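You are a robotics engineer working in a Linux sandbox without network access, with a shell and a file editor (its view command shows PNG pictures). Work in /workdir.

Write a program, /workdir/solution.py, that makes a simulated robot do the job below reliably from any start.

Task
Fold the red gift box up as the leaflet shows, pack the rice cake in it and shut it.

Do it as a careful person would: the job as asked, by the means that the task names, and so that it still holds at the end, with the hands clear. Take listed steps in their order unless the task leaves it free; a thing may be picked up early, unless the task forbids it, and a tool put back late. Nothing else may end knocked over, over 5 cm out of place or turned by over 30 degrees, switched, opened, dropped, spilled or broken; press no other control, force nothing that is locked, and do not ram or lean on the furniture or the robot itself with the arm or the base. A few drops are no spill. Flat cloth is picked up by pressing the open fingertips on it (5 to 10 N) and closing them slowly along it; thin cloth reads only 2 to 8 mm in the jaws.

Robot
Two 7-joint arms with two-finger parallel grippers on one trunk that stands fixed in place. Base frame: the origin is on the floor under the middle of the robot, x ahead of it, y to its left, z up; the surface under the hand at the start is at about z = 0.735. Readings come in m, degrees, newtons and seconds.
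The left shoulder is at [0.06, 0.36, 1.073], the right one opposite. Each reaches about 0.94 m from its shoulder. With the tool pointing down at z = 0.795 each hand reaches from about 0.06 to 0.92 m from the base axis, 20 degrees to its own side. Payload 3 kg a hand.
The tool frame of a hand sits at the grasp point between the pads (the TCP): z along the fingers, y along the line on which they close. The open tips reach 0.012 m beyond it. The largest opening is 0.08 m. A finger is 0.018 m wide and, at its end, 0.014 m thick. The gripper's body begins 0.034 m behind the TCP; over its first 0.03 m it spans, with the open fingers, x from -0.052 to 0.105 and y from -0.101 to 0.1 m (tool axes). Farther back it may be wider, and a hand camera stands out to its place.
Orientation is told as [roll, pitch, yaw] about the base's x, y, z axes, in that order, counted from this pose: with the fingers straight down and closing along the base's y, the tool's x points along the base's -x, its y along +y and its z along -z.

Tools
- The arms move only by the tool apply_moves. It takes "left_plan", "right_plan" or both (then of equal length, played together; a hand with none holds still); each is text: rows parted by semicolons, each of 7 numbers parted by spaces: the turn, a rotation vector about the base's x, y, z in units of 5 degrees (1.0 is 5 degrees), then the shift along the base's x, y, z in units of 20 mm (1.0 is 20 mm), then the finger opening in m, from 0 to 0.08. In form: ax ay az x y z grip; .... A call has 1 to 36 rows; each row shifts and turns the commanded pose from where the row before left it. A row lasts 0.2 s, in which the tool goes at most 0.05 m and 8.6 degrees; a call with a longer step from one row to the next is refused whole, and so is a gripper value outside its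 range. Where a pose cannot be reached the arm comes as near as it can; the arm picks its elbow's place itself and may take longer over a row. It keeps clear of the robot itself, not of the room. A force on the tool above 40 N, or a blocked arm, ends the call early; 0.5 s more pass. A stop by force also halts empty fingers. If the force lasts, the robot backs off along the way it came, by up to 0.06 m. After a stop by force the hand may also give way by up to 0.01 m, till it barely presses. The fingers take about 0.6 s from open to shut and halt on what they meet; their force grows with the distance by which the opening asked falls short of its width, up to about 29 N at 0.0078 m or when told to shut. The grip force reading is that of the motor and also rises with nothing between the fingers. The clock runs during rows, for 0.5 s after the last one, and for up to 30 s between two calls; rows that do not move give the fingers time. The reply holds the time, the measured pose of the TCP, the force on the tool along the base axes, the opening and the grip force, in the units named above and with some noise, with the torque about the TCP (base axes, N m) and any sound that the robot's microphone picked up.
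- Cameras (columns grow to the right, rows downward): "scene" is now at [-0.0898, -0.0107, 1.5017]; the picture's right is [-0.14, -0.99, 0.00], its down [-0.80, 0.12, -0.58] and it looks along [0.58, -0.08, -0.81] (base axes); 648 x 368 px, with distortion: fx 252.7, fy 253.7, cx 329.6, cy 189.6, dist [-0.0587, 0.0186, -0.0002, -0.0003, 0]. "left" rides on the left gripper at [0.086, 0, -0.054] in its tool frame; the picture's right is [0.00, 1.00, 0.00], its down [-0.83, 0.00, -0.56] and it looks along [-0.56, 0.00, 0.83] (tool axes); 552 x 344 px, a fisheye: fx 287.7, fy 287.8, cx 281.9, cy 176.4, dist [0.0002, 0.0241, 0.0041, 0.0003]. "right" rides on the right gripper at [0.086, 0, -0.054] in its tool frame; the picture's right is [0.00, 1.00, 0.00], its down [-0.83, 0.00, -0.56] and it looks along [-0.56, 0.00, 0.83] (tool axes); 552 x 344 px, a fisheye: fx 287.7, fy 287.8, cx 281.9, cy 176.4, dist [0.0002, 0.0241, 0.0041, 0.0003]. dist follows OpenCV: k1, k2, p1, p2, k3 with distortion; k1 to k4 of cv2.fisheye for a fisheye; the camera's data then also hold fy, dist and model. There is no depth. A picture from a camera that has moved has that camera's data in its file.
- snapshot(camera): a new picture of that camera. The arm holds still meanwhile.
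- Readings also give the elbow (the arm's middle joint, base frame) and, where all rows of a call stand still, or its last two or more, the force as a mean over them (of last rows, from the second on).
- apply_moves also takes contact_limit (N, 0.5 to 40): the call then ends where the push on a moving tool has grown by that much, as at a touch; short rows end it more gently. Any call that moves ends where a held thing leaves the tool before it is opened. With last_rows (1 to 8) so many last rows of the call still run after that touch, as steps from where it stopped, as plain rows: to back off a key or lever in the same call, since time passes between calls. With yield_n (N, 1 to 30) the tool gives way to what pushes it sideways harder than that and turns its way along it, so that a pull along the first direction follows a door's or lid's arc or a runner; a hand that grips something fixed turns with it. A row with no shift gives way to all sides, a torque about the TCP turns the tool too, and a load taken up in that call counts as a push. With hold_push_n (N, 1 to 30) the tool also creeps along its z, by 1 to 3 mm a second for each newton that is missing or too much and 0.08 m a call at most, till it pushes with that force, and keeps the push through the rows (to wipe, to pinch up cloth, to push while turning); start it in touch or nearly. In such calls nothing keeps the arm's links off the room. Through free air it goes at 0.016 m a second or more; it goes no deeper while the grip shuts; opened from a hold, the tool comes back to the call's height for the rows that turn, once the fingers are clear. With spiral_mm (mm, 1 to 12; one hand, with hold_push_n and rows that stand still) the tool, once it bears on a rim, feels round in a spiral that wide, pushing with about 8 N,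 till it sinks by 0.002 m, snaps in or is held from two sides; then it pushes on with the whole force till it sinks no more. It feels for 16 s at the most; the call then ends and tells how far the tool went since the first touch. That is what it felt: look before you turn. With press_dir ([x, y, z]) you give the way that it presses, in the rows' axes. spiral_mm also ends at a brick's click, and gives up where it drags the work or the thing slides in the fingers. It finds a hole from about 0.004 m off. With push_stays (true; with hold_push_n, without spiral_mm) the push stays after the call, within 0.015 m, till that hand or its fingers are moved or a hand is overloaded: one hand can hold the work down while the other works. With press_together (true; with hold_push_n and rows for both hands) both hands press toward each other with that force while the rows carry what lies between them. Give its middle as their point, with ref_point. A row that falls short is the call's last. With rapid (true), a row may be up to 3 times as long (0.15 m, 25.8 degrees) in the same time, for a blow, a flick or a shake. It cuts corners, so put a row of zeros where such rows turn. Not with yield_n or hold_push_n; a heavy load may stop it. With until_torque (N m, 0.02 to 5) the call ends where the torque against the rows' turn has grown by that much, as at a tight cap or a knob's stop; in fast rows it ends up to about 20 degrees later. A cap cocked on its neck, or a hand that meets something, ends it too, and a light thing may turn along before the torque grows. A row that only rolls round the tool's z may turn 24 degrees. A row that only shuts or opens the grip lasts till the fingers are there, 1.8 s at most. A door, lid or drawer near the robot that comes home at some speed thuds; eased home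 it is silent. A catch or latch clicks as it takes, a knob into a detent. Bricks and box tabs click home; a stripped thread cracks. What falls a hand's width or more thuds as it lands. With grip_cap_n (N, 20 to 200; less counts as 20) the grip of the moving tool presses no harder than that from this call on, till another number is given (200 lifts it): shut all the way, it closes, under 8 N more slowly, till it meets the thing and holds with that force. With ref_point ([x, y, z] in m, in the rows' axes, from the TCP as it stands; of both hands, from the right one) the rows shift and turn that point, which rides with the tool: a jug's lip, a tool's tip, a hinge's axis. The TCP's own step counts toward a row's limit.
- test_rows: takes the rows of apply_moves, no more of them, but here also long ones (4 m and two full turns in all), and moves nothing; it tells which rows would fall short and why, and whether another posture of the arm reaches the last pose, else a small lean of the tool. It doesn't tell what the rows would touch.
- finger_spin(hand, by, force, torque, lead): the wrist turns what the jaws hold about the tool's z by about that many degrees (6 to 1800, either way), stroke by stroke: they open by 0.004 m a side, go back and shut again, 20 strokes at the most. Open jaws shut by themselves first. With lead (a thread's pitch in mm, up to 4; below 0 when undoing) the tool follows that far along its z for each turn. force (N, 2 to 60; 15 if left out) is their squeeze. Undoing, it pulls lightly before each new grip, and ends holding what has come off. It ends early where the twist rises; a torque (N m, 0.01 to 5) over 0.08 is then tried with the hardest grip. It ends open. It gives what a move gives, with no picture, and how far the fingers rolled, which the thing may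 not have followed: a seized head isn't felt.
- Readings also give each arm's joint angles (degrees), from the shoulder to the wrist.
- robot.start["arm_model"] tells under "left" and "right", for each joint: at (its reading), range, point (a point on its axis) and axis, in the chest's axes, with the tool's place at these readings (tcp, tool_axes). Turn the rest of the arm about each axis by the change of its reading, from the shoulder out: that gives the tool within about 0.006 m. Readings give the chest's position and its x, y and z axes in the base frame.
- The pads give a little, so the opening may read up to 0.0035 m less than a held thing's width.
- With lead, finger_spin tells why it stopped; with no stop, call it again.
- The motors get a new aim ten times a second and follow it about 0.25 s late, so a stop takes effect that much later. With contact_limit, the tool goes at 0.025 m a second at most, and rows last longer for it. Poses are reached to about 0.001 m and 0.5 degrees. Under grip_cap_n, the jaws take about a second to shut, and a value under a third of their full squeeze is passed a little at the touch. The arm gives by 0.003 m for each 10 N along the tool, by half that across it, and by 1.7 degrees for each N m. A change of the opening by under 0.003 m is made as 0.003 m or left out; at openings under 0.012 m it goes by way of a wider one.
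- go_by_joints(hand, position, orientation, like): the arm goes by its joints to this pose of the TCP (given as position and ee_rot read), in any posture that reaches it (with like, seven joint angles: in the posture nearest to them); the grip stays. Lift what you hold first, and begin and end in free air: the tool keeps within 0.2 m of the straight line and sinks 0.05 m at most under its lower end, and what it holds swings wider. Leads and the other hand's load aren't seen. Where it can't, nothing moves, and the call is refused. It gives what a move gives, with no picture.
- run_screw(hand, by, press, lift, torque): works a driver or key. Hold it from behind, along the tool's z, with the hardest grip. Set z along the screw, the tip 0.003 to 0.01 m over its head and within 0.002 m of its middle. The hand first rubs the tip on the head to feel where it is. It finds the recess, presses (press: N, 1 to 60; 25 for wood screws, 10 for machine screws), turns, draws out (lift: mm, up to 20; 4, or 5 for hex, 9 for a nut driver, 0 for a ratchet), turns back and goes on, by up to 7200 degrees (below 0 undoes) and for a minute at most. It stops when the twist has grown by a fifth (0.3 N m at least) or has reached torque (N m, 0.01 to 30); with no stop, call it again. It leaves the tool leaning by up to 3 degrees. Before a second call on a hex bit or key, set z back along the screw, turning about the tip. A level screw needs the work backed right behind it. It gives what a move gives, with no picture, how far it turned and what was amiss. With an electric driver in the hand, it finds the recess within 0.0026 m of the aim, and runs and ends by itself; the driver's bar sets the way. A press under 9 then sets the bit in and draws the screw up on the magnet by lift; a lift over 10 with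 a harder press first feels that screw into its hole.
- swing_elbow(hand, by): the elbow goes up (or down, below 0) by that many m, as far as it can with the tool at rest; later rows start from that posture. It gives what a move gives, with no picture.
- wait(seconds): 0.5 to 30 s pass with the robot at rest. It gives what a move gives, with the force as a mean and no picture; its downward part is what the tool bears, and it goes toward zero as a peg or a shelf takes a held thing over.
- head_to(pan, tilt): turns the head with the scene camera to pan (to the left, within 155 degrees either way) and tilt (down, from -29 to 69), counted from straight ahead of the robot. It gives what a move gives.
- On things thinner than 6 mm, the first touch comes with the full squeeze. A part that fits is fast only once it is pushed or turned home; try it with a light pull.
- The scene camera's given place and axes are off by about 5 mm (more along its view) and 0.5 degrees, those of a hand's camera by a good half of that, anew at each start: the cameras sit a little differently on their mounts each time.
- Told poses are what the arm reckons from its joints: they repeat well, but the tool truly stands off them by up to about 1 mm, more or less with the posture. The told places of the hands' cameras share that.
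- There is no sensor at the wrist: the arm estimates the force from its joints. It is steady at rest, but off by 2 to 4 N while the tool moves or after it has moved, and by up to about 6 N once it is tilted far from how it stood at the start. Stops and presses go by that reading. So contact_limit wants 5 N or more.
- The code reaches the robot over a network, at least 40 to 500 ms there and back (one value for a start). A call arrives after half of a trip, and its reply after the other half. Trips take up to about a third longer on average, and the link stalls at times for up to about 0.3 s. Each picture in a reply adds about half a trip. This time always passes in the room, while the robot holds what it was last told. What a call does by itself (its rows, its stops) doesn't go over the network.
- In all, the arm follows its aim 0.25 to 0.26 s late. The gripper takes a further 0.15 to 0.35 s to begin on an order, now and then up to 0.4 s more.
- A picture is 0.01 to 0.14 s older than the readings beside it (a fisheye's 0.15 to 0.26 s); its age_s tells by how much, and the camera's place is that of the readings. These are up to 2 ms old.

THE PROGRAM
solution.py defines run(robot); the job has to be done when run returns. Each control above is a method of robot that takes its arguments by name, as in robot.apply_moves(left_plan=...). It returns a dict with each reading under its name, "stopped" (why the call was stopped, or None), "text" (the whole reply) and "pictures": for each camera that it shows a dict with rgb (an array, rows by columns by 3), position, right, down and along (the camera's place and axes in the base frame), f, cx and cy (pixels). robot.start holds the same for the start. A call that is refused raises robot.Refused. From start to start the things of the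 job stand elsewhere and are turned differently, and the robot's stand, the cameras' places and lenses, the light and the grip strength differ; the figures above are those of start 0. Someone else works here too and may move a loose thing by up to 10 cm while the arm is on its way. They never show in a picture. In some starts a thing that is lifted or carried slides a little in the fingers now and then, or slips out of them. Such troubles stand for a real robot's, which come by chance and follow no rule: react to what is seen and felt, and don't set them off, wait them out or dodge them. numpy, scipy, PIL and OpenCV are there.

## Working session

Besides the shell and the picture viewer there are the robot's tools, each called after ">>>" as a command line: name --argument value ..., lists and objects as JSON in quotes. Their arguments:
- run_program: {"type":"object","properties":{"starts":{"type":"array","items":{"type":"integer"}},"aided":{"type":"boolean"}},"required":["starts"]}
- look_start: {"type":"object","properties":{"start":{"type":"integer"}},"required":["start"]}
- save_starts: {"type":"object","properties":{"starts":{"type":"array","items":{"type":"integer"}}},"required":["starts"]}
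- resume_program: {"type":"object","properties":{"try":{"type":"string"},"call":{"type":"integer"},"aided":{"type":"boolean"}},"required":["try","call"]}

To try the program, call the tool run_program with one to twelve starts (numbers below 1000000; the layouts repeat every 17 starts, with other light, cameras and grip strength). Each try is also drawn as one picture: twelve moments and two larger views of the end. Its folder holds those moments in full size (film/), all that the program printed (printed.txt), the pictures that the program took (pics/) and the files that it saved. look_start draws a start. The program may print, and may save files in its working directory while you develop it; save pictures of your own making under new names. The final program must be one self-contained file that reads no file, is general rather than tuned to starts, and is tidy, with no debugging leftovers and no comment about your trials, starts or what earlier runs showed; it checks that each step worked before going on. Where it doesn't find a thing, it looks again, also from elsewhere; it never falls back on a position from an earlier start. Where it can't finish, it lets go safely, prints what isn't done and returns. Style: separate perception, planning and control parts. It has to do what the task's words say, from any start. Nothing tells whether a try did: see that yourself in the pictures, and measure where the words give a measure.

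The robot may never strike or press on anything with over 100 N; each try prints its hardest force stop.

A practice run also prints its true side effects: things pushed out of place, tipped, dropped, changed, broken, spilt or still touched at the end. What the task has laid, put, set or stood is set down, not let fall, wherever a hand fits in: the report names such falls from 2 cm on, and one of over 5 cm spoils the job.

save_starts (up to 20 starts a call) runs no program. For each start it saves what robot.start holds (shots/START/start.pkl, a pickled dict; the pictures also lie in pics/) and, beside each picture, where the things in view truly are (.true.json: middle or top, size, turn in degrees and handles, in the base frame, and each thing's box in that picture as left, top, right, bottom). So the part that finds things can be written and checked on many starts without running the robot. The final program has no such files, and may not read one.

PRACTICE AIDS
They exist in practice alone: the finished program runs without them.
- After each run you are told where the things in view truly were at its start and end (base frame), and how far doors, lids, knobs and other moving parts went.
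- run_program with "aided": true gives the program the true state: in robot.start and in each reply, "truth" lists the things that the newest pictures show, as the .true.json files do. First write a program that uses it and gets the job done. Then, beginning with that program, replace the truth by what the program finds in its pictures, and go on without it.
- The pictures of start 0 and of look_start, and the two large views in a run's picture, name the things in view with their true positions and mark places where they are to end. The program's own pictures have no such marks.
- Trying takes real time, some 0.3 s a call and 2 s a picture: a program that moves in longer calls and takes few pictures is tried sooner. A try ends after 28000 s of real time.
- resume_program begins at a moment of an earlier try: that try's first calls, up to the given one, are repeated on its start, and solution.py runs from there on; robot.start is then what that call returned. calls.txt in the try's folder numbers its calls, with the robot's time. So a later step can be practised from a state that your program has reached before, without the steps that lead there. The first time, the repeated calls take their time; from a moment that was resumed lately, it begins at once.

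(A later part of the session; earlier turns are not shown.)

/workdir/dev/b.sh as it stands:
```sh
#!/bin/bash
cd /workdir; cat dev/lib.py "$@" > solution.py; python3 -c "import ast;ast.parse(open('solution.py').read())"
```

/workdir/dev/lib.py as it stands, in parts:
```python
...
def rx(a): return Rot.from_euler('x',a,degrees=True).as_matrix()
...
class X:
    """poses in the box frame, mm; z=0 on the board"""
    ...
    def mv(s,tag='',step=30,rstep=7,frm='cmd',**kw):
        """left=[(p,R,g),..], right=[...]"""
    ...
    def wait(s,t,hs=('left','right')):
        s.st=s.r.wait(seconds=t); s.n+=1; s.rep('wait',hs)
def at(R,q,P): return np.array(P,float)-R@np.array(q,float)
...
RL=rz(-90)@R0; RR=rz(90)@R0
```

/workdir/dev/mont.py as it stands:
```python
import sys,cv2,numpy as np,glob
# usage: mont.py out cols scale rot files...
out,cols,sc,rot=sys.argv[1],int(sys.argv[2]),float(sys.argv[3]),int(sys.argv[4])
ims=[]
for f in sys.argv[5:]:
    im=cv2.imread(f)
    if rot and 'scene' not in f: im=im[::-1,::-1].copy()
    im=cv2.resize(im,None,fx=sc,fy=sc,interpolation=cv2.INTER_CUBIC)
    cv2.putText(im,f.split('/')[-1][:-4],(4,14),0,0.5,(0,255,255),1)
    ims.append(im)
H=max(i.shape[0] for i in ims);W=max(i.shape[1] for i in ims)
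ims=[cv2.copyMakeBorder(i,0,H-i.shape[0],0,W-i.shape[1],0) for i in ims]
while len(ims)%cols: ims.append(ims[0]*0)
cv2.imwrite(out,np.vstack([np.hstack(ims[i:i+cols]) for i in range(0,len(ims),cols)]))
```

>>> resume_program --try "runs/015_start16" --call 30 --aided true

```text
start 16: the program ran to its end; ended at 187 s after 13 calls; force stops 1, the hardest at 45 N; side effects: gift box left side is still touched; picture: runs/016_start16/film.png
truly, at the start (base frame, m): red gift box middle [0.476, -0.072, 0.745], turned -87.0 degrees; rice cake middle [0.621, 0.244, 0.761], turned -33.0 degrees; red gift box inside top [0.48, -0.071, 0.747], turned -87.0 degrees; red gift box right wall top middle [0.484, -0.232, 0.745], turned to -0.0 degrees (shut 90.0, open 0.0); red gift box right inner wall middle [0.485, -0.264, 0.745], turned to -0.0 degrees (shut 90.0, open 0.0); red gift box right outer wall middle [0.482, -0.199, 0.745], turned to -0.0 degrees (shut 90.0, open 0.0); red gift box right front ear middle [0.407, -0.19, 0.745], turned to -0.0 degrees (shut 90.0, open 0.0); red gift box right back ear middle [0.556, -0.183, 0.745], turned to 0.0 degrees (shut 90.0, open 0.0); red gift box left inner wall middle [0.467, 0.121, 0.745], turned to -0.0 degrees (shut 90.0, open 0.0); red gift box right lid wing middle [0.631, -0.173, 0.745], turned to 0.0 degrees (shut 90.0, open 0.0); red gift box front wall middle [0.4, -0.075, 0.745], turned to 0.0 degrees (shut 90.0, open 0.0); red gift box back wall middle [0.552, -0.068, 0.745], turned to -0.0 degrees (shut 90.0, open 0.0); red gift box left wall top middle [0.469, 0.089, 0.745], turned to -0.0 degrees (shut 90.0, open 0.0); red gift box left back ear middle [0.545, 0.047, 0.745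], turned to 0.0 degrees (shut 90.0, open 0.0); red gift box left outer wall middle [0.47, 0.056, 0.745], turned to -0.0 degrees (shut 90.0, open 0.0); red gift box lid middle [0.626, -0.064, 0.745], turned to -0.0 degrees (shut 90.0, open 0.0)
truly, at the end (base frame, m): red gift box middle [0.49, -0.152, 0.745], turned -85.0 degrees; rice cake middle [0.621, 0.244, 0.761], turned -33.0 degrees; red gift box inside top [0.494, -0.152, 0.747], turned -85.0 degrees; red gift box left outer wall middle [0.478, -0.025, 0.745], turned to -0.0 degrees (shut 90.0, open 0.0); red gift box left wall top middle [0.475, 0.008, 0.746], turned to 0.2 degrees (shut 90.0, open 0.0); red gift box left inner wall middle [0.472, 0.04, 0.746], turned to 0.0 degrees (shut 90.0, open 0.0); red gift box left front ear middle [0.405, -0.045, 0.746], turned to 0.1 degrees (shut 90.0, open 0.0); red gift box left back ear middle [0.554, -0.031, 0.746], turned to 0.1 degrees (shut 90.0, open 0.0); red gift box right inner wall middle [0.502, -0.28, 0.834], turned to 1.1 degrees (shut 90.0, open 0.0); red gift box right wall top middle [0.502, -0.275, 0.803], turned to 13.9 degrees (shut 90.0, open 0.0); red gift box right outer wall middle [0.5, -0.262, 0.773], turned to 65.9 degrees (shut 90.0, open 0.0); red gift box front wall middle [0.415, -0.159, 0.745], turned to 0.0 degrees (shut 90.0, open 0.0); red gift box back wall middle [0.566, -0.145, 0.745], turned to -0.0 degrees (shut 90.0, open 0.0); red gift box left lid wing middle [0.629, -0.03, 0.746], turned to 0.0 degrees (shut 90.0, open 0.0); red gift box right front ear middle [0.427, -0.274, 0.746], turned to 0.0 degrees (shut 90.0, open 0.0); red gift box right back ear middle [0.575, -0.26, 0.746], turned to 0.0 degrees (shut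 90.0, open 0.0)
truly, parts that move: red gift box right wall top turns from 90 (shut) to 0 (open) degrees: -0 at the start, -0 to 34.8 on the way, 13.9 at the end; red gift box right inner wall turns from 90 (shut) to 0 (open) degrees: -0 at the start, -0.6 to 13.1 on the way, 1.1 at the end; red gift box right outer wall turns from 90 (shut) to 0 (open) degrees: -0 at the start, -0 to 145 on the way, 65.9 at the end; red gift box right front ear turns from 90 (shut) to 0 (open) degrees: -0 at the start, -0 to -0 on the way, 0 at the end; red gift box right back ear turns from 90 (shut) to 0 (open) degrees: 0 at the start, 0 to 0 on the way, 0 at the end; red gift box left inner wall turns from 90 (shut) to 0 (open) degrees: -0 at the start, -0 to -0 on the way, 0 at the end; red gift box right lid wing turns from 90 (shut) to 0 (open) degrees: 0 at the start, 0 to 0 on the way, 0 at the end; red gift box front wall turns from 90 (shut) to 0 (open) degrees: 0 at the start, 0 to 0 on the way, 0 at the end
1 away t=93.0 | r p[   0.  -240.5   80.7] e[ 0.  -0.1  0.4] r0.2 F[0.4 2.  0.9] g35.5/0 # box[0. 0. 1.] y-85 t0 ri=2 ro=62 rt=5
2 wait t=113.6 | r p[   0.  -240.6   80.8] e[ 0.  -0.2  0.5] r0.1 F[0.4 1.8 0.8] g35.5/0 # box[0. 0. 1.] y-85 t0 ri=1 ro=61 rt=5
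3 push t=119.0 | r p[ -0.1 -69.9  72.7] e[-0.1 -1.4  0.7] r0.2 F[-1.  -1.1  1.9] g35.5/0 # box[0. 0. 1.] y-85 t0 ri=-1 ro=124 rt=3
4 wait t=149.6 | r p[ -0.  -70.2  72.8] e[-0.  -1.7  0.8] r0.1 F[-0.8 -1.   2. ] g35.5/0 # box[0. 0. 1.] y-85 t0 ri=-1 ro=123 rt=3
5 away t=154.0 | r p[  -0.1 -241.5   81.8] e[-0.1 -1.1  1.5] r0.3 F[ 1.   0.9 -0.7] g35.5/0 # box[0. 0. 1.] y-85 t0 ri=2 ro=72 rt=5
6 la t=158.6 | l p[ -1.2 129.5  17.1] e[-1.2 -0.5  5.1] r0.2 F[-4.9  3.1 15.1] g49.6/0 # box[-1.   0.1  1. ] y-85 t0 ri=2 ro=72 rt=5
7 push t=163.6 | r p[  0.1 -58.3  58.4] e[0.1 0.2 1.4] r0.0 F[3.  1.2 3.2] g35.5/0 # box[-1.   0.1  1. ] y-85 t0 ri=2 ro=138 rt=5
8 away t=167.8 | r p[   0.3 -242.2   80.9] e[ 0.3 -1.8  0.6] r0.1 F[-0.4  2.2  1.3] g35.5/0 # box[0. 0. 1.] y-85 t0 ri=1 ro=73 rt=4
9 push t=173.2 | r p[  0.3 -52.7  49. ] e[0.3 0.8 9. ] r0.4 F[-4.6  2.9 25.4] g35.5/0 # box[0. 0. 1.] y-85 t0 ri=2 ro=145 rt=35
10 away t=177.5 | r p[  -0.  -242.6   80.5] e[-0.  -2.2  0.2] r0.3 F[-0.4  2.2  0.9] g35.5/0 # box[0. 0. 1.] y-85 t0 ri=1 ro=70 rt=13
11 push t=183.1 | r p[  1.1 -60.8  51.7] e[ 1.1 -7.3 25.7] r0.5 F[-1.  -1.6  8.6] g35.5/0 STOP stopped in row 25 (right hand): the force on the tool passed its limit at 45 N (the readings are from after the stop); the commanded pose is now the measured one # box[1.1 0.9 1. ] y-85 t0 ri=1 ro=141 rt=15
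12 away t=187.3 | r p[  -0.2 -241.2   76.9] e[-0.2 -0.7 -3.4] r0.3 F[1.1 2.4 1.4] g35.5/0 # box[ 1.  -0.1  1. ] y-85 t0 ri=1 ro=66 rt=14
13 snap scene scene box[ 1.  -0.1  1. ] y-85 t0 ri=1 ro=66 rt=14
```

```bash
cd /workdir; ls; cat dev/lib.py; ls runs
```

```text
dev
pics
runs
shots
solution.py
start0
import numpy as np, cv2, json
from scipy.spatial.transform import Rotation as Rot
np.set_printoptions(precision=1,suppress=True,linewidth=200)
R0=np.diag([-1.,1,-1])
def mat(rpy): return Rot.from_euler('xyz',rpy,degrees=True).as_matrix()@R0
def rx(a): return Rot.from_euler('x',a,degrees=True).as_matrix()
def ry(a): return Rot.from_euler('y',a,degrees=True).as_matrix()
def rz(a): return Rot.from_euler('z',a,degrees=True).as_matrix()
SH={'front wall':'F','back wall':'B','lid':'Lid','tuck flap':'T','left front ear':'lfe','left back ear':'lbe','right front ear':'rfe','right back ear':'rbe','left outer wall':'lo','right outer wall':'ro','left wall top':'lt','right wall top':'rt','left inner wall':'li','right inner wall':'ri','left lid wing':'lw','right lid wing':'rw'}
class X:
    """poses in the box frame, mm; z=0 on the board"""
    def __init__(s,robot,O=None,yaw=None):
        s.r=robot; s.st=dict(robot.start); s.n=0
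        if O is None:
            b=[t for t in s.st['truth'] if t['name']=='red gift box'][0]
            O=b['centre'][:2]; yaw=b['yaw']+90
        s.O=np.array([O[0],O[1],0.744]); s.B=rz(yaw)
        s.g={h:round(s.st[h+'_finger_gap'],3) for h in('left','right')}
        s.cmd={h:s.meas(h) for h in ('left','right')}
    def meas(s,h): return (s.B.T@(np.array(s.st[h+'_position'])-s.O)*1000, s.B.T@mat(s.st[h+'_ee_rot']))
    def truth(s):
        o=[]
        for t in s.st.get('truth',[]):
            n=t['name'].replace('red gift box ','')
            if n in SH:
                if abs(t['now'])>0.4: o.append('%s=%.0f'%(SH[n],t['now']))
            elif n=='red gift box': o.append('box%s y%.0f t%s'%(s.B.T@(np.array(t['centre'])-s.O)*1000,t['yaw'],t['tilt']))
        return ' '.join(sorted(o))
    def rep(s,tag,hs):
        open('log.jsonl','a').write(json.dumps({'n':s.n,'tag':tag,**{k:v for k,v in s.st.items() if k not in('pictures','arm_model')}},default=lambda a:a.tolist())+'\n')
        o='%d %s t=%.1f'%(s.n,tag,s.st['time_s'])
        for h in hs:
            p,R=s.meas(h)
            e=np.degrees(Rot.from_matrix(R@s.cmd[h][1].T).magnitude())
            o+=' | %s p%s e%s r%.1f F%s g%.1f/%.0f'%(h[0],p,p-s.cmd[h][0],e,s.B.T@np.array(s.st[h+'_force']),s.st[h+'_finger_gap']*1000,s.st[h+'_grip_force'])
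            if s.joints: o+=' q%s'%np.round(s.st[h+'_joint angles']).astype(int)
        if s.st.get('stopped'): o+=' STOP '+str(s.st['stopped'])[:260]
        for l in s.st['text'].split('\n'):
            k=l.split(':')[0]
            if not(k.startswith(('left_','right_','chest','head','time_s','stopped','stops so')) or 'allow a turn' in k): o+=' <<'+l[:200]+'>>'
        print(o,('# '+s.truth()) if s.showtruth else '')
    showtruth=True; both=False; joints=False
    def rows(s,h,way,ns,base):
        p0,Ra=base; g0=s.g[h]; out=[]
        for (p,R,g),n in zip(way,ns):
            rv=s.B@Rot.from_matrix(R@Ra.T).as_rotvec(degrees=True); d=s.B@(np.array(p,float)-p0)
            out+=[' '.join('%.5f'%v for v in [*(rv/n/5),*(d/n/20),g])]*n
            p0,Ra=np.array(p,float),R
        return out
    def mv(s,tag='',step=30,rstep=7,frm='cmd',**kw):
        """left=[(p,R,g),..], right=[...]"""
        hs=[h for h in('left','right') if h in kw]; W={}
        for h in hs:
            w=kw.pop(h); w=[w] if isinstance(w,tuple) else w
            W[h]=[];pp,RR=s.cmd[h];gg=s.g[h]
            for q in w:
                pp=np.array(q[0],float) if q[0] is not None else pp
                RR=q[1] if len(q)>1 and q[1] is not None else RR
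                gg=q[2]/1000 if len(q)>2 and q[2] is not None else gg
                W[h].append((pp,RR,gg))
        base={h:(s.cmd[h] if frm=='cmd' else s.meas(h)) for h in hs}
        ns=[]
        for i in range(len(W[hs[0]])):
            n=1
            for h in hs:
                a=W[h][i-1] if i else base[h]; b=W[h][i]
                n=max(n,int(np.ceil(np.linalg.norm(b[0]-a[0])/step)),int(np.ceil(np.degrees(Rot.from_matrix(b[1]@a[1].T).magnitude())/rstep)))
            ns.append(n)
        rows={h:s.rows(h,W[h],ns,base[h]) for h in hs}
        for i in range(0,sum(ns),36):
            s.st=s.r.apply_moves(**{h+'_plan':';'.join(rows[h][i:i+36]) for h in hs},**kw); s.n+=1
            if s.st.get('stopped'): break
        for h in hs: s.cmd[h]=W[h][-1][:2]; s.g[h]=W[h][-1][2]
        s.rep(tag,('left','right') if s.both else hs)
        if s.st.get('stopped'):
            for h in hs: s.cmd[h]=s.meas(h)
    def sync(s):
        for h in s.cmd: s.cmd[h]=s.meas(h)
    def snap(s,c,tag=None):
        r=s.r.snapshot(camera=c); s.n+=1
        s.st={**s.st,**r}
        p=r['pictures'][c]
        if tag: cv2.imwrite('x_%s.png'%tag,p['rgb'][:,:,::-1])
        print('%d snap %s %s'%(s.n,c,tag),s.truth() if s.showtruth else '')
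        return p
    def wait(s,t,hs=('left','right')):
        s.st=s.r.wait(seconds=t); s.n+=1; s.rep('wait',hs)
def at(R,q,P): return np.array(P,float)-R@np.array(q,float)
def cs(a): return np.cos(np.radians(a)),np.sin(np.radians(a))
RL=rz(-90)@R0; RR=rz(90)@R0
002_start1
003_start1
004_start1
005_start2
006_start2
007_start2
008_start2
009_start1
010_start1
011_start1
012_start1
013_start1
014_start16
015_start16
016_start16
```

View /workdir/start0/pics/000_scene.png

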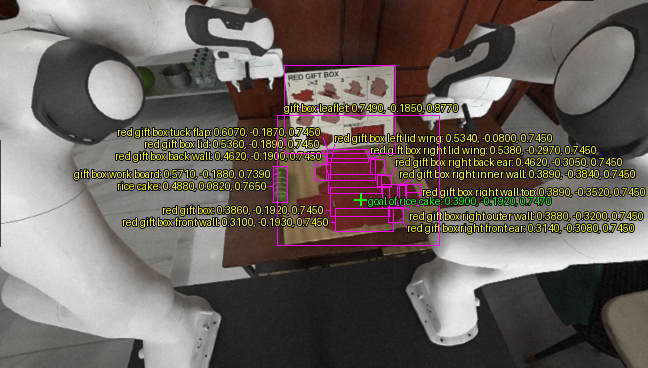

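```bash
cd /workdir; ls pics | head -30; ls dev; ls runs/002_start1 runs/003_start1 runs/016_start16; cat shots/0/pics/*scene*.true.json | head -150
```

```text
a.png
b.png
b.sh
e10.py
e11.py
e12.py
e13.py
e14.py
e2.py
e3.py
e4.py
e5.py
e6.py
e7.py
e8.py
e9.py
kin.py
lib.py
m1.png
m2.png
mont.py
t1.py
t2.py
z.png
runs/002_start1:
pics

runs/003_start1:
calls.txt
film
film.png
pics
printed.txt
solution.py

runs/016_start16:
calls.txt
film
film.png
log.jsonl
pics
printed.txt
solution.py
x_scene.png
{"time_s": 0.0, "things": [{"name": "red gift box", "centre": [0.386, -0.192, 0.745], "size": [0.196, 0.093, 0.003], "yaw": -89.0, "tilt": 0, "foot_top_z": [0.744, 0.747], "box": [330, 187, 389, 216]}, {"name": "rice cake", "centre": [0.488, 0.082, 0.765], "size": [0.142, 0.046, 0.041], "yaw": -3.0, "tilt": 0, "foot_top_z": [0.744, 0.785], "box": [273, 166, 287, 202]}, {"name": "red gift box inside", "top": [0.39, -0.192, 0.747], "size": [0.152, 0.066], "yaw": -89.0}, {"name": "red gift box right inner wall", "centre": [0.389, -0.384, 0.745], "handles": [[0.39, -0.406, 0.745]], "moves": "turns", "axis": [-1.0, -0.02, 0.0], "pivot": [0.389, -0.356, 0.745], "now": -0.0, "shut_open": [90.0, 0.0], "box": [399, 184, 421, 205]}, {"name": "red gift box right wall top", "centre": [0.389, -0.352, 0.745], "moves": "turns", "axis": [-1.0, -0.02, 0.0], "pivot": [0.389, -0.349, 0.745], "now": -0.0, "shut_open": [90.0, 0.0], "box": [397, 185, 406, 205]}, {"name": "red gift box right back ear", "centre": [0.462, -0.305, 0.745], "handles": [[0.459, -0.32, 0.745]], "moves": "turns", "axis": [-1.0, -0.02, 0.0], "pivot": [0.464, -0.285, 0.745], "now": 0.0, "shut_open": [90.0, 0.0], "box": [377, 175, 391, 186]}, {"name": "red gift box right outer wall", "centre": [0.388, -0.32, 0.745], "moves": "turns",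 "axis": [-1.0, -0.02, 0.0], "pivot": [0.388, -0.29, 0.745], "now": 0.0, "shut_open": [90.0, 0.0], "box": [382, 184, 405, 208]}, {"name": "red gift box right lid wing", "centre": [0.538, -0.297, 0.745], "handles": [[0.547, -0.318, 0.745]], "moves": "turns", "axis": [-1.0, -0.02, 0.0], "pivot": [0.536, -0.276, 0.745], "now": 0.0, "shut_open": [90.0, 0.0], "box": [370, 159, 384, 174]}, {"name": "red gift box right front ear", "centre": [0.314, -0.308, 0.745], "handles": [[0.317, -0.322, 0.745]], "moves": "turns", "axis": [-1.0, -0.02, 0.0], "pivot": [0.311, -0.288, 0.745], "now": -0.0, "shut_open": [90.0, 0.0], "box": [388, 207, 403, 222]}, {"name": "red gift box back wall", "centre": [0.462, -0.19, 0.745], "moves": "turns", "axis": [0.02, -1.0, 0.0], "pivot": [0.432, -0.191, 0.745], "now": -0.0, "shut_open": [90.0, 0.0], "box": [328, 174, 381, 193]}, {"name": "gift box leaflet", "centre": [0.749, -0.185, 0.877], "size": [0.42, 0.193, 0.265], "yaw": -89.0, "tilt": 0, "foot_top_z": [0.744, 1.009], "box": [284, 65, 395, 153]}, {"name": "red gift box lid", "centre": [0.536, -0.189, 0.745], "moves": "turns", "axis": [0.02, -1.0, 0.0], "pivot": [0.491, -0.19, 0.745], "now": -0.0, "shut_open": [90.0, 0.0], "box": [326, 158, 375, 180]}, {"name": "red gift box left lid wing", "centre": [0.534, -0.08, 0.745], "handles": [[0.542, -0.06, 0.745]], "moves": "turns", "axis": [1.0, 0.02, 0.0], "pivot": [0.533, -0.102, 0.745], "now": 0.0, "shut_open": [90.0, 0.0], "box": [315, 164, 330, 180]}, {"name": "gift box work board", "centre": [0.571, -0.188, 0.739], "size": [0.55, 0.62, 0.009], "yaw": -89.0, "tilt": 0, "foot_top_z": [0.735, 0.744], "box": [277, 115, 439, 245]}, {"name": "red gift box tuck flap", "centre": [0.607, -0.187, 0.745], "handles": [[0.625, -0.187, 0.745]], "moves": "turns",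 "axis": [0.02, -1.0, 0.0], "pivot": [0.581, -0.188, 0.745], "now": -0.0, "shut_open": [90.0, 0.0], "box": [327, 149, 368, 162]}, {"name": "red gift box front wall", "centre": [0.31, -0.193, 0.745], "moves": "turns", "axis": [-0.02, 1.0, 0.0], "pivot": [0.339, -0.193, 0.745], "now": 0.0, "shut_open": [90.0, 0.0], "box": [335, 208, 393, 231]}]}
```

```bash
cd /workdir; ls runs/002_start1/pics runs/003_start1/pics runs/004_start1; cat dev/e13.py; cat dev/e14.py; cat dev/e11.py
```

```text
runs/002_start1/pics:
000_left.json
000_left.png
000_right.json
000_right.png
000_scene.json
000_scene.png

runs/003_start1/pics:
000_left.json
000_left.png
000_right.json
000_right.png
000_scene.json
000_scene.png
003_right.json
003_right.png
006_right.json
006_right.png
008_right.json
008_right.png
010_right.json
010_right.png
013_right.json
013_right.png
015_right.json
015_right.png
018_right.json
018_right.png
020_right.json
020_right.png
022_right.json
022_right.png

runs/004_start1:
calls.txt
film
film.png
pics
printed.txt
solution.py
x_h0.png
x_h1.png
x_h2.png
x_h3.png
x_h4.png
x_h5.png
def run(robot):
    x=X(robot,(0.476,-0.072),5); x.g={'left':0.036,'right':0.036}
    b=[t for t in x.st['truth'] if t['name']=='red gift box'][0]
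    x.O[:2]=b['centre'][:2]; x.sync()
    def F(v,z,a): R=rx(a)@RR; return (at(R,(-8.5,0,12),(0,v,z)),R,36)
    def P(v,z,a): R=rx(a)@R0; return (at(R,(0,-40,12),(-24,v,z)),R,80)
    Rl=rx(-15)@RL
    x.mv('a',left=[((0,236,50),),((0,70,50),Rl,50),((0,70,25),)],right=[P(-228,100,24),P(-228,50,24),P(-228,10,24)])
    x.mv('press',left=((0,70,11),),right=P(-228,-3,24),step=3)
    x.both=True
    x.mv('scoop',right=[P(-220,-3,24),P(-217,-1,26),P(-214,3,30)],step=2)
    x.both=False
    x.mv('scoop',right=[P(-206,10,33),P(-196,28,30)],step=4)
    x.mv('scoop',right=[P(-182,50,25),P(-160,72,20)],step=4)
    x.snap('left','a')
    x.mv('back',right=[P(-182,50,25),P(-200,20,25),P(-235,15,25),P(-260,60,10),F(-245,60,20),F(-240,12,20),F(-215,12,20)],step=12)
    for p,b in [((-155,65,10),[(-195,25,15)]),((-125,75,5),[(-175,45,10)]),((-95,80,0),[(-160,60,0)]),((-65,78,0),[(-150,70,0)]),((-60,62,0),[(-65,80,0),(-140,70,0)])]:
        x.mv('push',right=[F(*q) for q in b[::-1]]+[F(*p)],step=6)
        x.snap('left','p%d'%x.n)
        x.mv('back',right=[F(*q) for q in b],step=6)
    x.wait(20)
    x.snap('scene','scene')
def run(robot):
    x=X(robot,(0.489,-0.152),5); x.g={'left':0.05,'right':0.036}
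    x.cmd['left']=(np.array([1,70,12.]),x.cmd['left'][1])
    def F(v,z,a): R=rx(a)@RR; return (at(R,(-8.5,0,12),(0,v,z)),R,36)
    x.mv('away',right=[F(-230,70,10)],step=10)
    x.wait(20,['right'])
    x.mv('push',right=[F(-150,60,10),F(-100,62,0),F(-60,60,0)],step=8)
    x.wait(30,['right'])
    x.mv('away',right=[F(-100,62,0),F(-230,70,10)],step=10)
    x.mv('la',left=[((0,70,30),),((0,130,30),rx(-15)@RL),((0,130,12),)],step=5)
    for p in [(-50,45,0),(-45,28,0),(-45,14,0)]:
        x.mv('push',right=[F(-150,60,10),F(-100,62,0),F(-60,60,0),F(*p)],step=10)
        x.mv('away',right=[F(-60,60,0),F(-100,62,0),F(-230,70,10)],step=12)
    x.snap('scene','scene')
def run(robot):
    x=X(robot,(0.425,-0.085),-1)
    x.g={'left':0,'right':0}
    b=[t for t in x.st['truth'] if t['name']=='red gift box'][0]
    x.O[:2]=b['centre'][:2]; x.sync()
    v=-28
    def F(u,z,a,g): R=ry(-a)@RR; return (at(R,(0,g/2,12),(u,v,z)),R,g)
    Rl=rx(-15)@RL
    x.mv('a',left=[((150,75,60),Rl,40),((150,75,25),)],right=[F(-110,60,24,80),F(-110,10,24,80)])
    x.mv('pressL',left=((150,75,12.5),),right=F(-110,-3,24,80),step=3)
    x.mv('push',right=[F(-104,-3,24,80),F(-101,-1,26,80),F(-98,3,30,80)],step=2)
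    x.snap('right','a')
    x.mv('under',right=[F(-90,8,33,80),F(-80,9,30,80)],step=3)
    x.snap('right','b')
    x.mv('level',right=[F(-80,7,10,80),F(-80,4,0,80)],step=3,rstep=4)
    x.snap('right','c')
    x.mv('close',right=[F(-72,4,0,60),F(-72,4,0,60),F(-64,4,0,40),F(-64,4,0,40)],step=3)
    x.snap('right','d')
    x.mv('close',right=[F(-64,16,0,25),F(-64,16,0,25),F(-60,16,0,15),F(-60,16,0,15)],step=3)
    def W(th,g,r=17):
        R=ry(th-90)@RR; c,s=cs(th); return (at(R,(0,0,12),(-46.5-r*c,v,1.4+r*s)),R,g)
    x.mv('pinch',right=[W(90,0)]*4,step=3)
    x.snap('right','e')
    x.mv('open',right=[W(90,60)]*4)
    x.mv('pinch',right=[W(90,0)]*6)
    x.mv('leftaway',left=((150,150,120),))
    x.mv('over',right=[W(100,0),W(110,0),W(120,0)],rstep=4)
    x.mv('back',right=[W(110,0),W(100,0)],rstep=4)
    x.mv('open',right=[W(100,60)]*4)
    x.wait(10);x.wait(30)
    x.snap('scene','scene')
```

View /workdir/runs/016_start16/film.png

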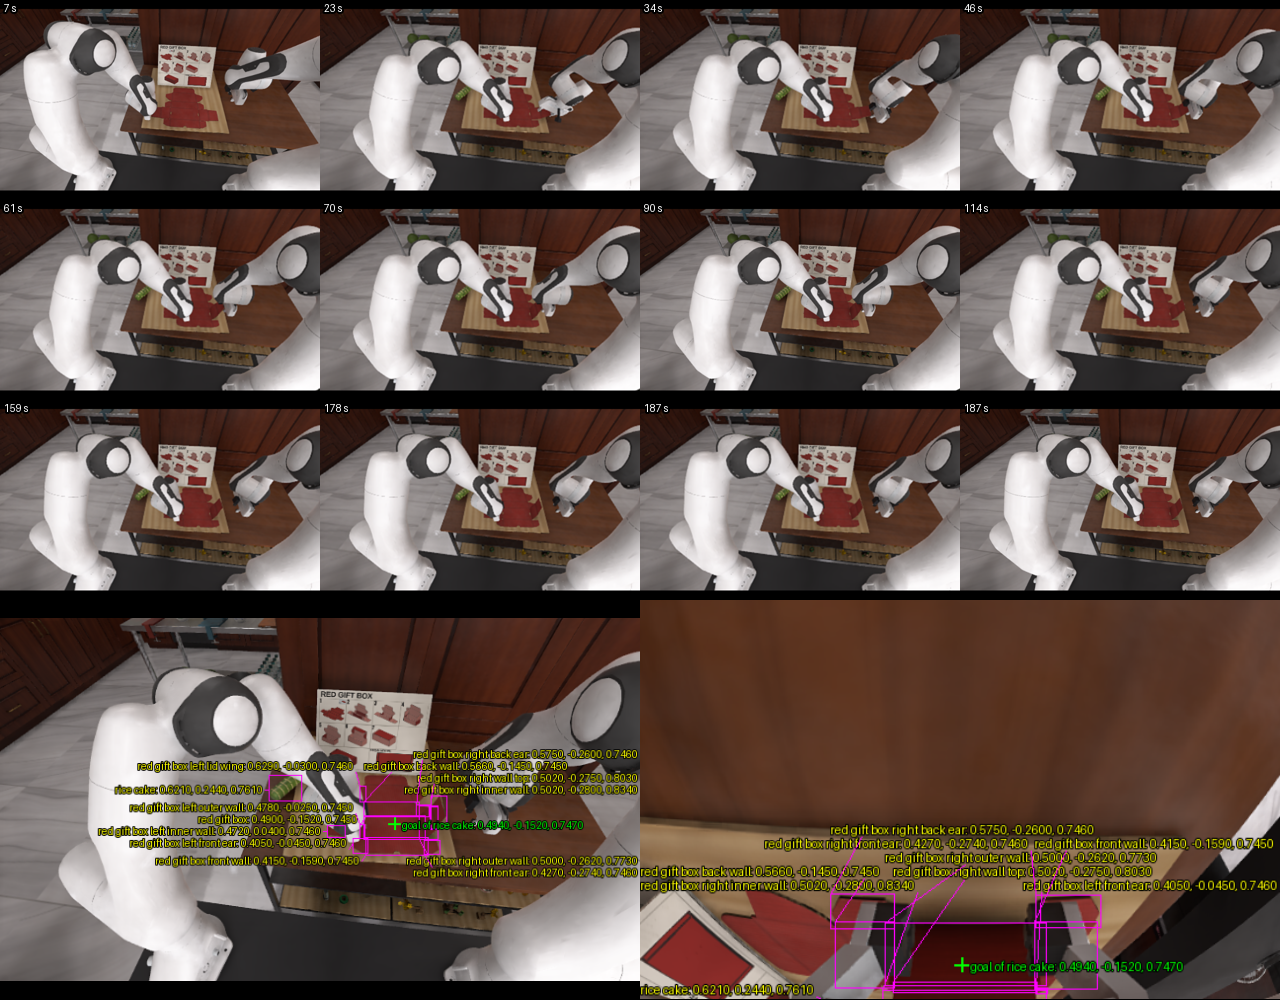

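```bash
cd /workdir; python3 dev/mont.py dev/m1.png 3 1 1 runs/003_start1/pics/0{03,06,08,10,13,15,18,20,22}_right.png; cat runs/016_start16/printed.txt | cut -c1-250
```

```text
1 away t=93.0 | r p[   0.  -240.5   80.7] e[ 0.  -0.1  0.4] r0.2 F[0.4 2.  0.9] g35.5/0 # box[0. 0. 1.] y-85 t0 ri=2 ro=62 rt=5
2 wait t=113.6 | r p[   0.  -240.6   80.8] e[ 0.  -0.2  0.5] r0.1 F[0.4 1.8 0.8] g35.5/0 # box[0. 0. 1.] y-85 t0 ri=1 ro=61 rt=5
3 push t=119.0 | r p[ -0.1 -69.9  72.7] e[-0.1 -1.4  0.7] r0.2 F[-1.  -1.1  1.9] g35.5/0 # box[0. 0. 1.] y-85 t0 ri=-1 ro=124 rt=3
4 wait t=149.6 | r p[ -0.  -70.2  72.8] e[-0.  -1.7  0.8] r0.1 F[-0.8 -1.   2. ] g35.5/0 # box[0. 0. 1.] y-85 t0 ri=-1 ro=123 rt=3
5 away t=154.0 | r p[  -0.1 -241.5   81.8] e[-0.1 -1.1  1.5] r0.3 F[ 1.   0.9 -0.7] g35.5/0 # box[0. 0. 1.] y-85 t0 ri=2 ro=72 rt=5
6 la t=158.6 | l p[ -1.2 129.5  17.1] e[-1.2 -0.5  5.1] r0.2 F[-4.9  3.1 15.1] g49.6/0 # box[-1.   0.1  1. ] y-85 t0 ri=2 ro=72 rt=5
7 push t=163.6 | r p[  0.1 -58.3  58.4] e[0.1 0.2 1.4] r0.0 F[3.  1.2 3.2] g35.5/0 # box[-1.   0.1  1. ] y-85 t0 ri=2 ro=138 rt=5
8 away t=167.8 | r p[   0.3 -242.2   80.9] e[ 0.3 -1.8  0.6] r0.1 F[-0.4  2.2  1.3] g35.5/0 # box[0. 0. 1.] y-85 t0 ri=1 ro=73 rt=4
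9 push t=173.2 | r p[  0.3 -52.7  49. ] e[0.3 0.8 9. ] r0.4 F[-4.6  2.9 25.4] g35.5/0 # box[0. 0. 1.] y-85 t0 ri=2 ro=145 rt=35
10 away t=177.5 | r p[  -0.  -242.6   80.5] e[-0.  -2.2  0.2] r0.3 F[-0.4  2.2  0.9] g35.5/0 # box[0. 0. 1.] y-85 t0 ri=1 ro=70 rt=13
11 push t=183.1 | r p[  1.1 -60.8  51.7] e[ 1.1 -7.3 25.7] r0.5 F[-1.  -1.6  8.6] g35.5/0 STOP stopped in row 25 (right hand): the force on the tool passed its limit at 45 N (the readings are from after the stop); the commanded pose is now the measur
12 away t=187.3 | r p[  -0.2 -241.2   76.9] e[-0.2 -0.7 -3.4] r0.3 F[1.1 2.4 1.4] g35.5/0 # box[ 1.  -0.1  1. ] y-85 t0 ri=1 ro=66 rt=14
13 snap scene scene box[ 1.  -0.1  1. ] y-85 t0 ri=1 ro=66 rt=14
```

View /workdir/dev/m1.png

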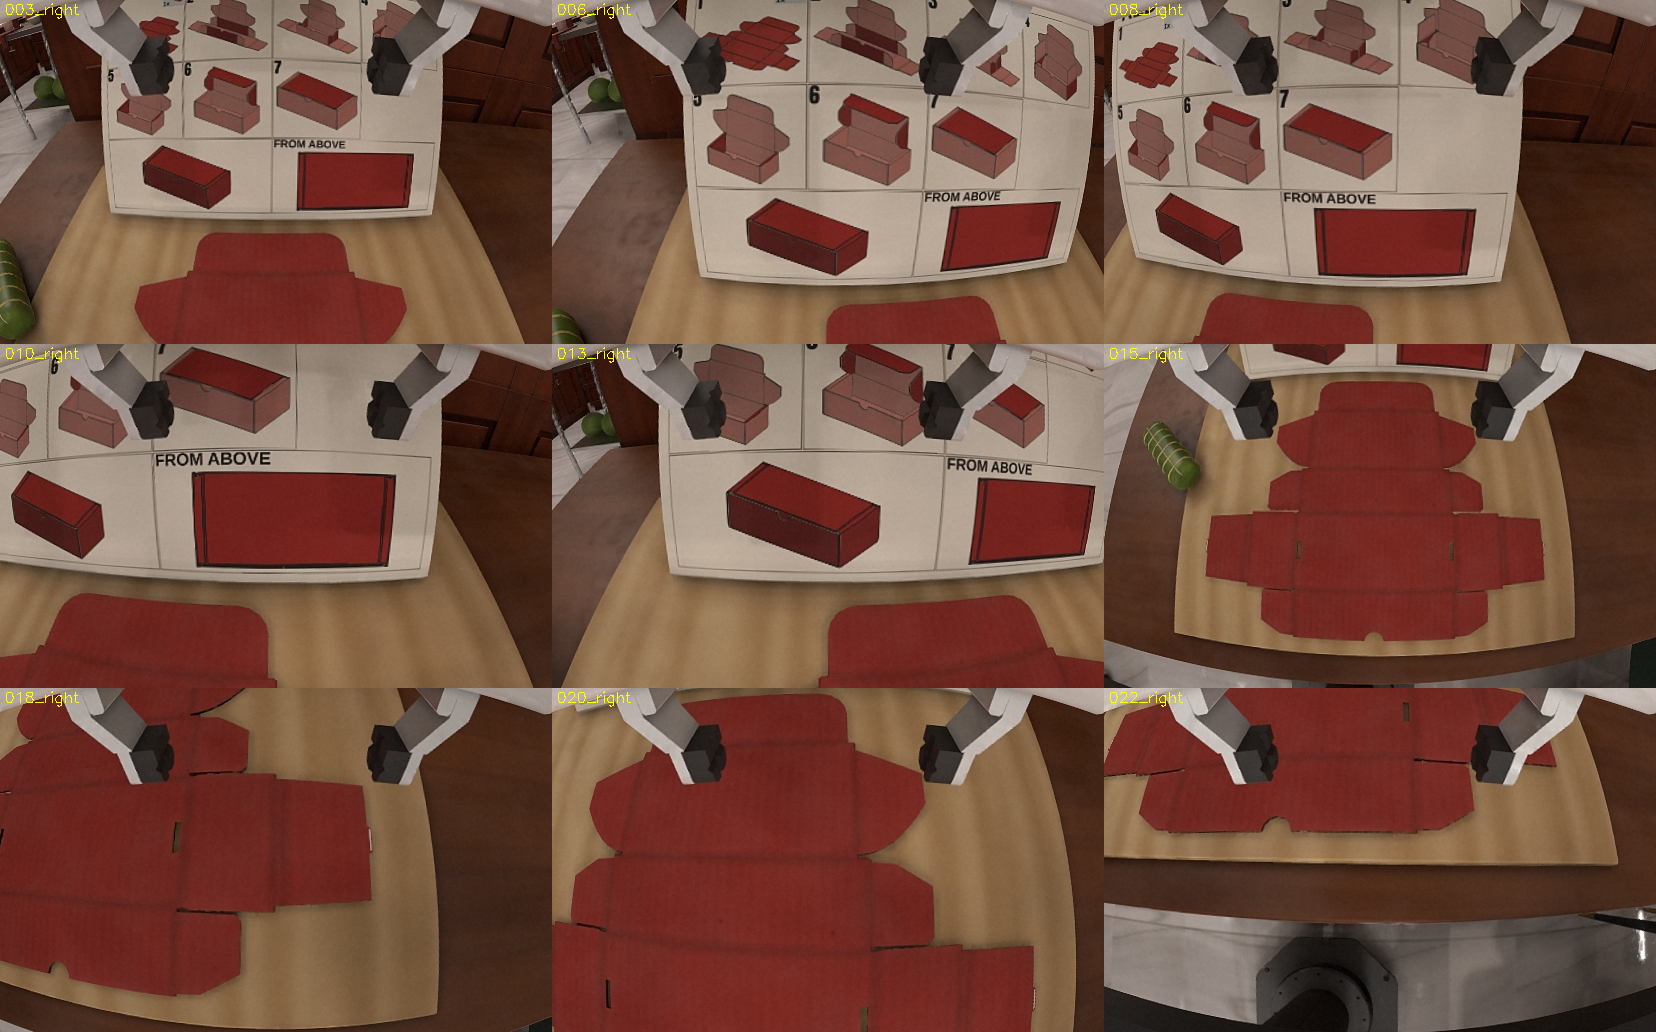

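```bash
cd /workdir; cat runs/016_start16/calls.txt | cut -c1-110 | tail -22; sed -i "s/o.append('%s=%.0f'%(SH\[n\],t\['now'\]))/o.append(('%s=%.'+str(s.dec)+'f')%(SH[n],t['now']))/; s/showtruth=True; both=False/dec=0; showtruth=True; both=False/" dev/lib.py
cat > dev/e15.py <<'E'
def run(robot):
    x=X(robot,(0.489,-0.152),5); x.g={'left':0.05,'right':0.036}; x.dec=1
    x.cmd['left']=(np.array([1,70,12.]),x.cmd['left'][1])
    def F(v,z,a): R=rx(a)@RR; return (at(R,(-8.5,0,12),(0,v,z)),R,36)
    x.mv('away',right=[F(-230,70,10)],step=10)
    x.mv('la',left=[((0,70,30),),((0,130,30),rx(-15)@RL),((0,130,12),)],step=5)
    for p,n in [((-60,60,0),1),((-60,60,0),4),((-52,48,0),4),((-52,48,0),0)]:
        x.mv('push',right=[F(-150,60,10),F(-100,62,0),F(-60,60,0),F(*p)],step=10)
        for i in range(n): x.wait(30,['right'])
        x.mv('away',right=[F(-60,60,0),F(-100,62,0),F(-200,70,10)],step=12)
        for t in (5,15,30,30): x.wait(t,[])
E
dev/b.sh dev/e15.py
```

```text
22 53.3 s apply_moves
23 57.5 s apply_moves
24 57.5 s snapshot
25 61.2 s apply_moves
26 65.6 s apply_moves
27 65.7 s snapshot
28 69.7 s apply_moves
29 90.3 s wait
30 90.4 s snapshot
31 93.0 s apply_moves
32 113.6 s wait
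33 119.0 s apply_moves
34 149.6 s wait
35 154.0 s apply_moves
36 158.6 s apply_moves
37 163.6 s apply_moves
38 167.8 s apply_moves
39 173.2 s apply_moves
40 177.5 s apply_moves
41 183.1 s apply_moves
42 187.3 s apply_moves
43 187.4 s snapshot
```

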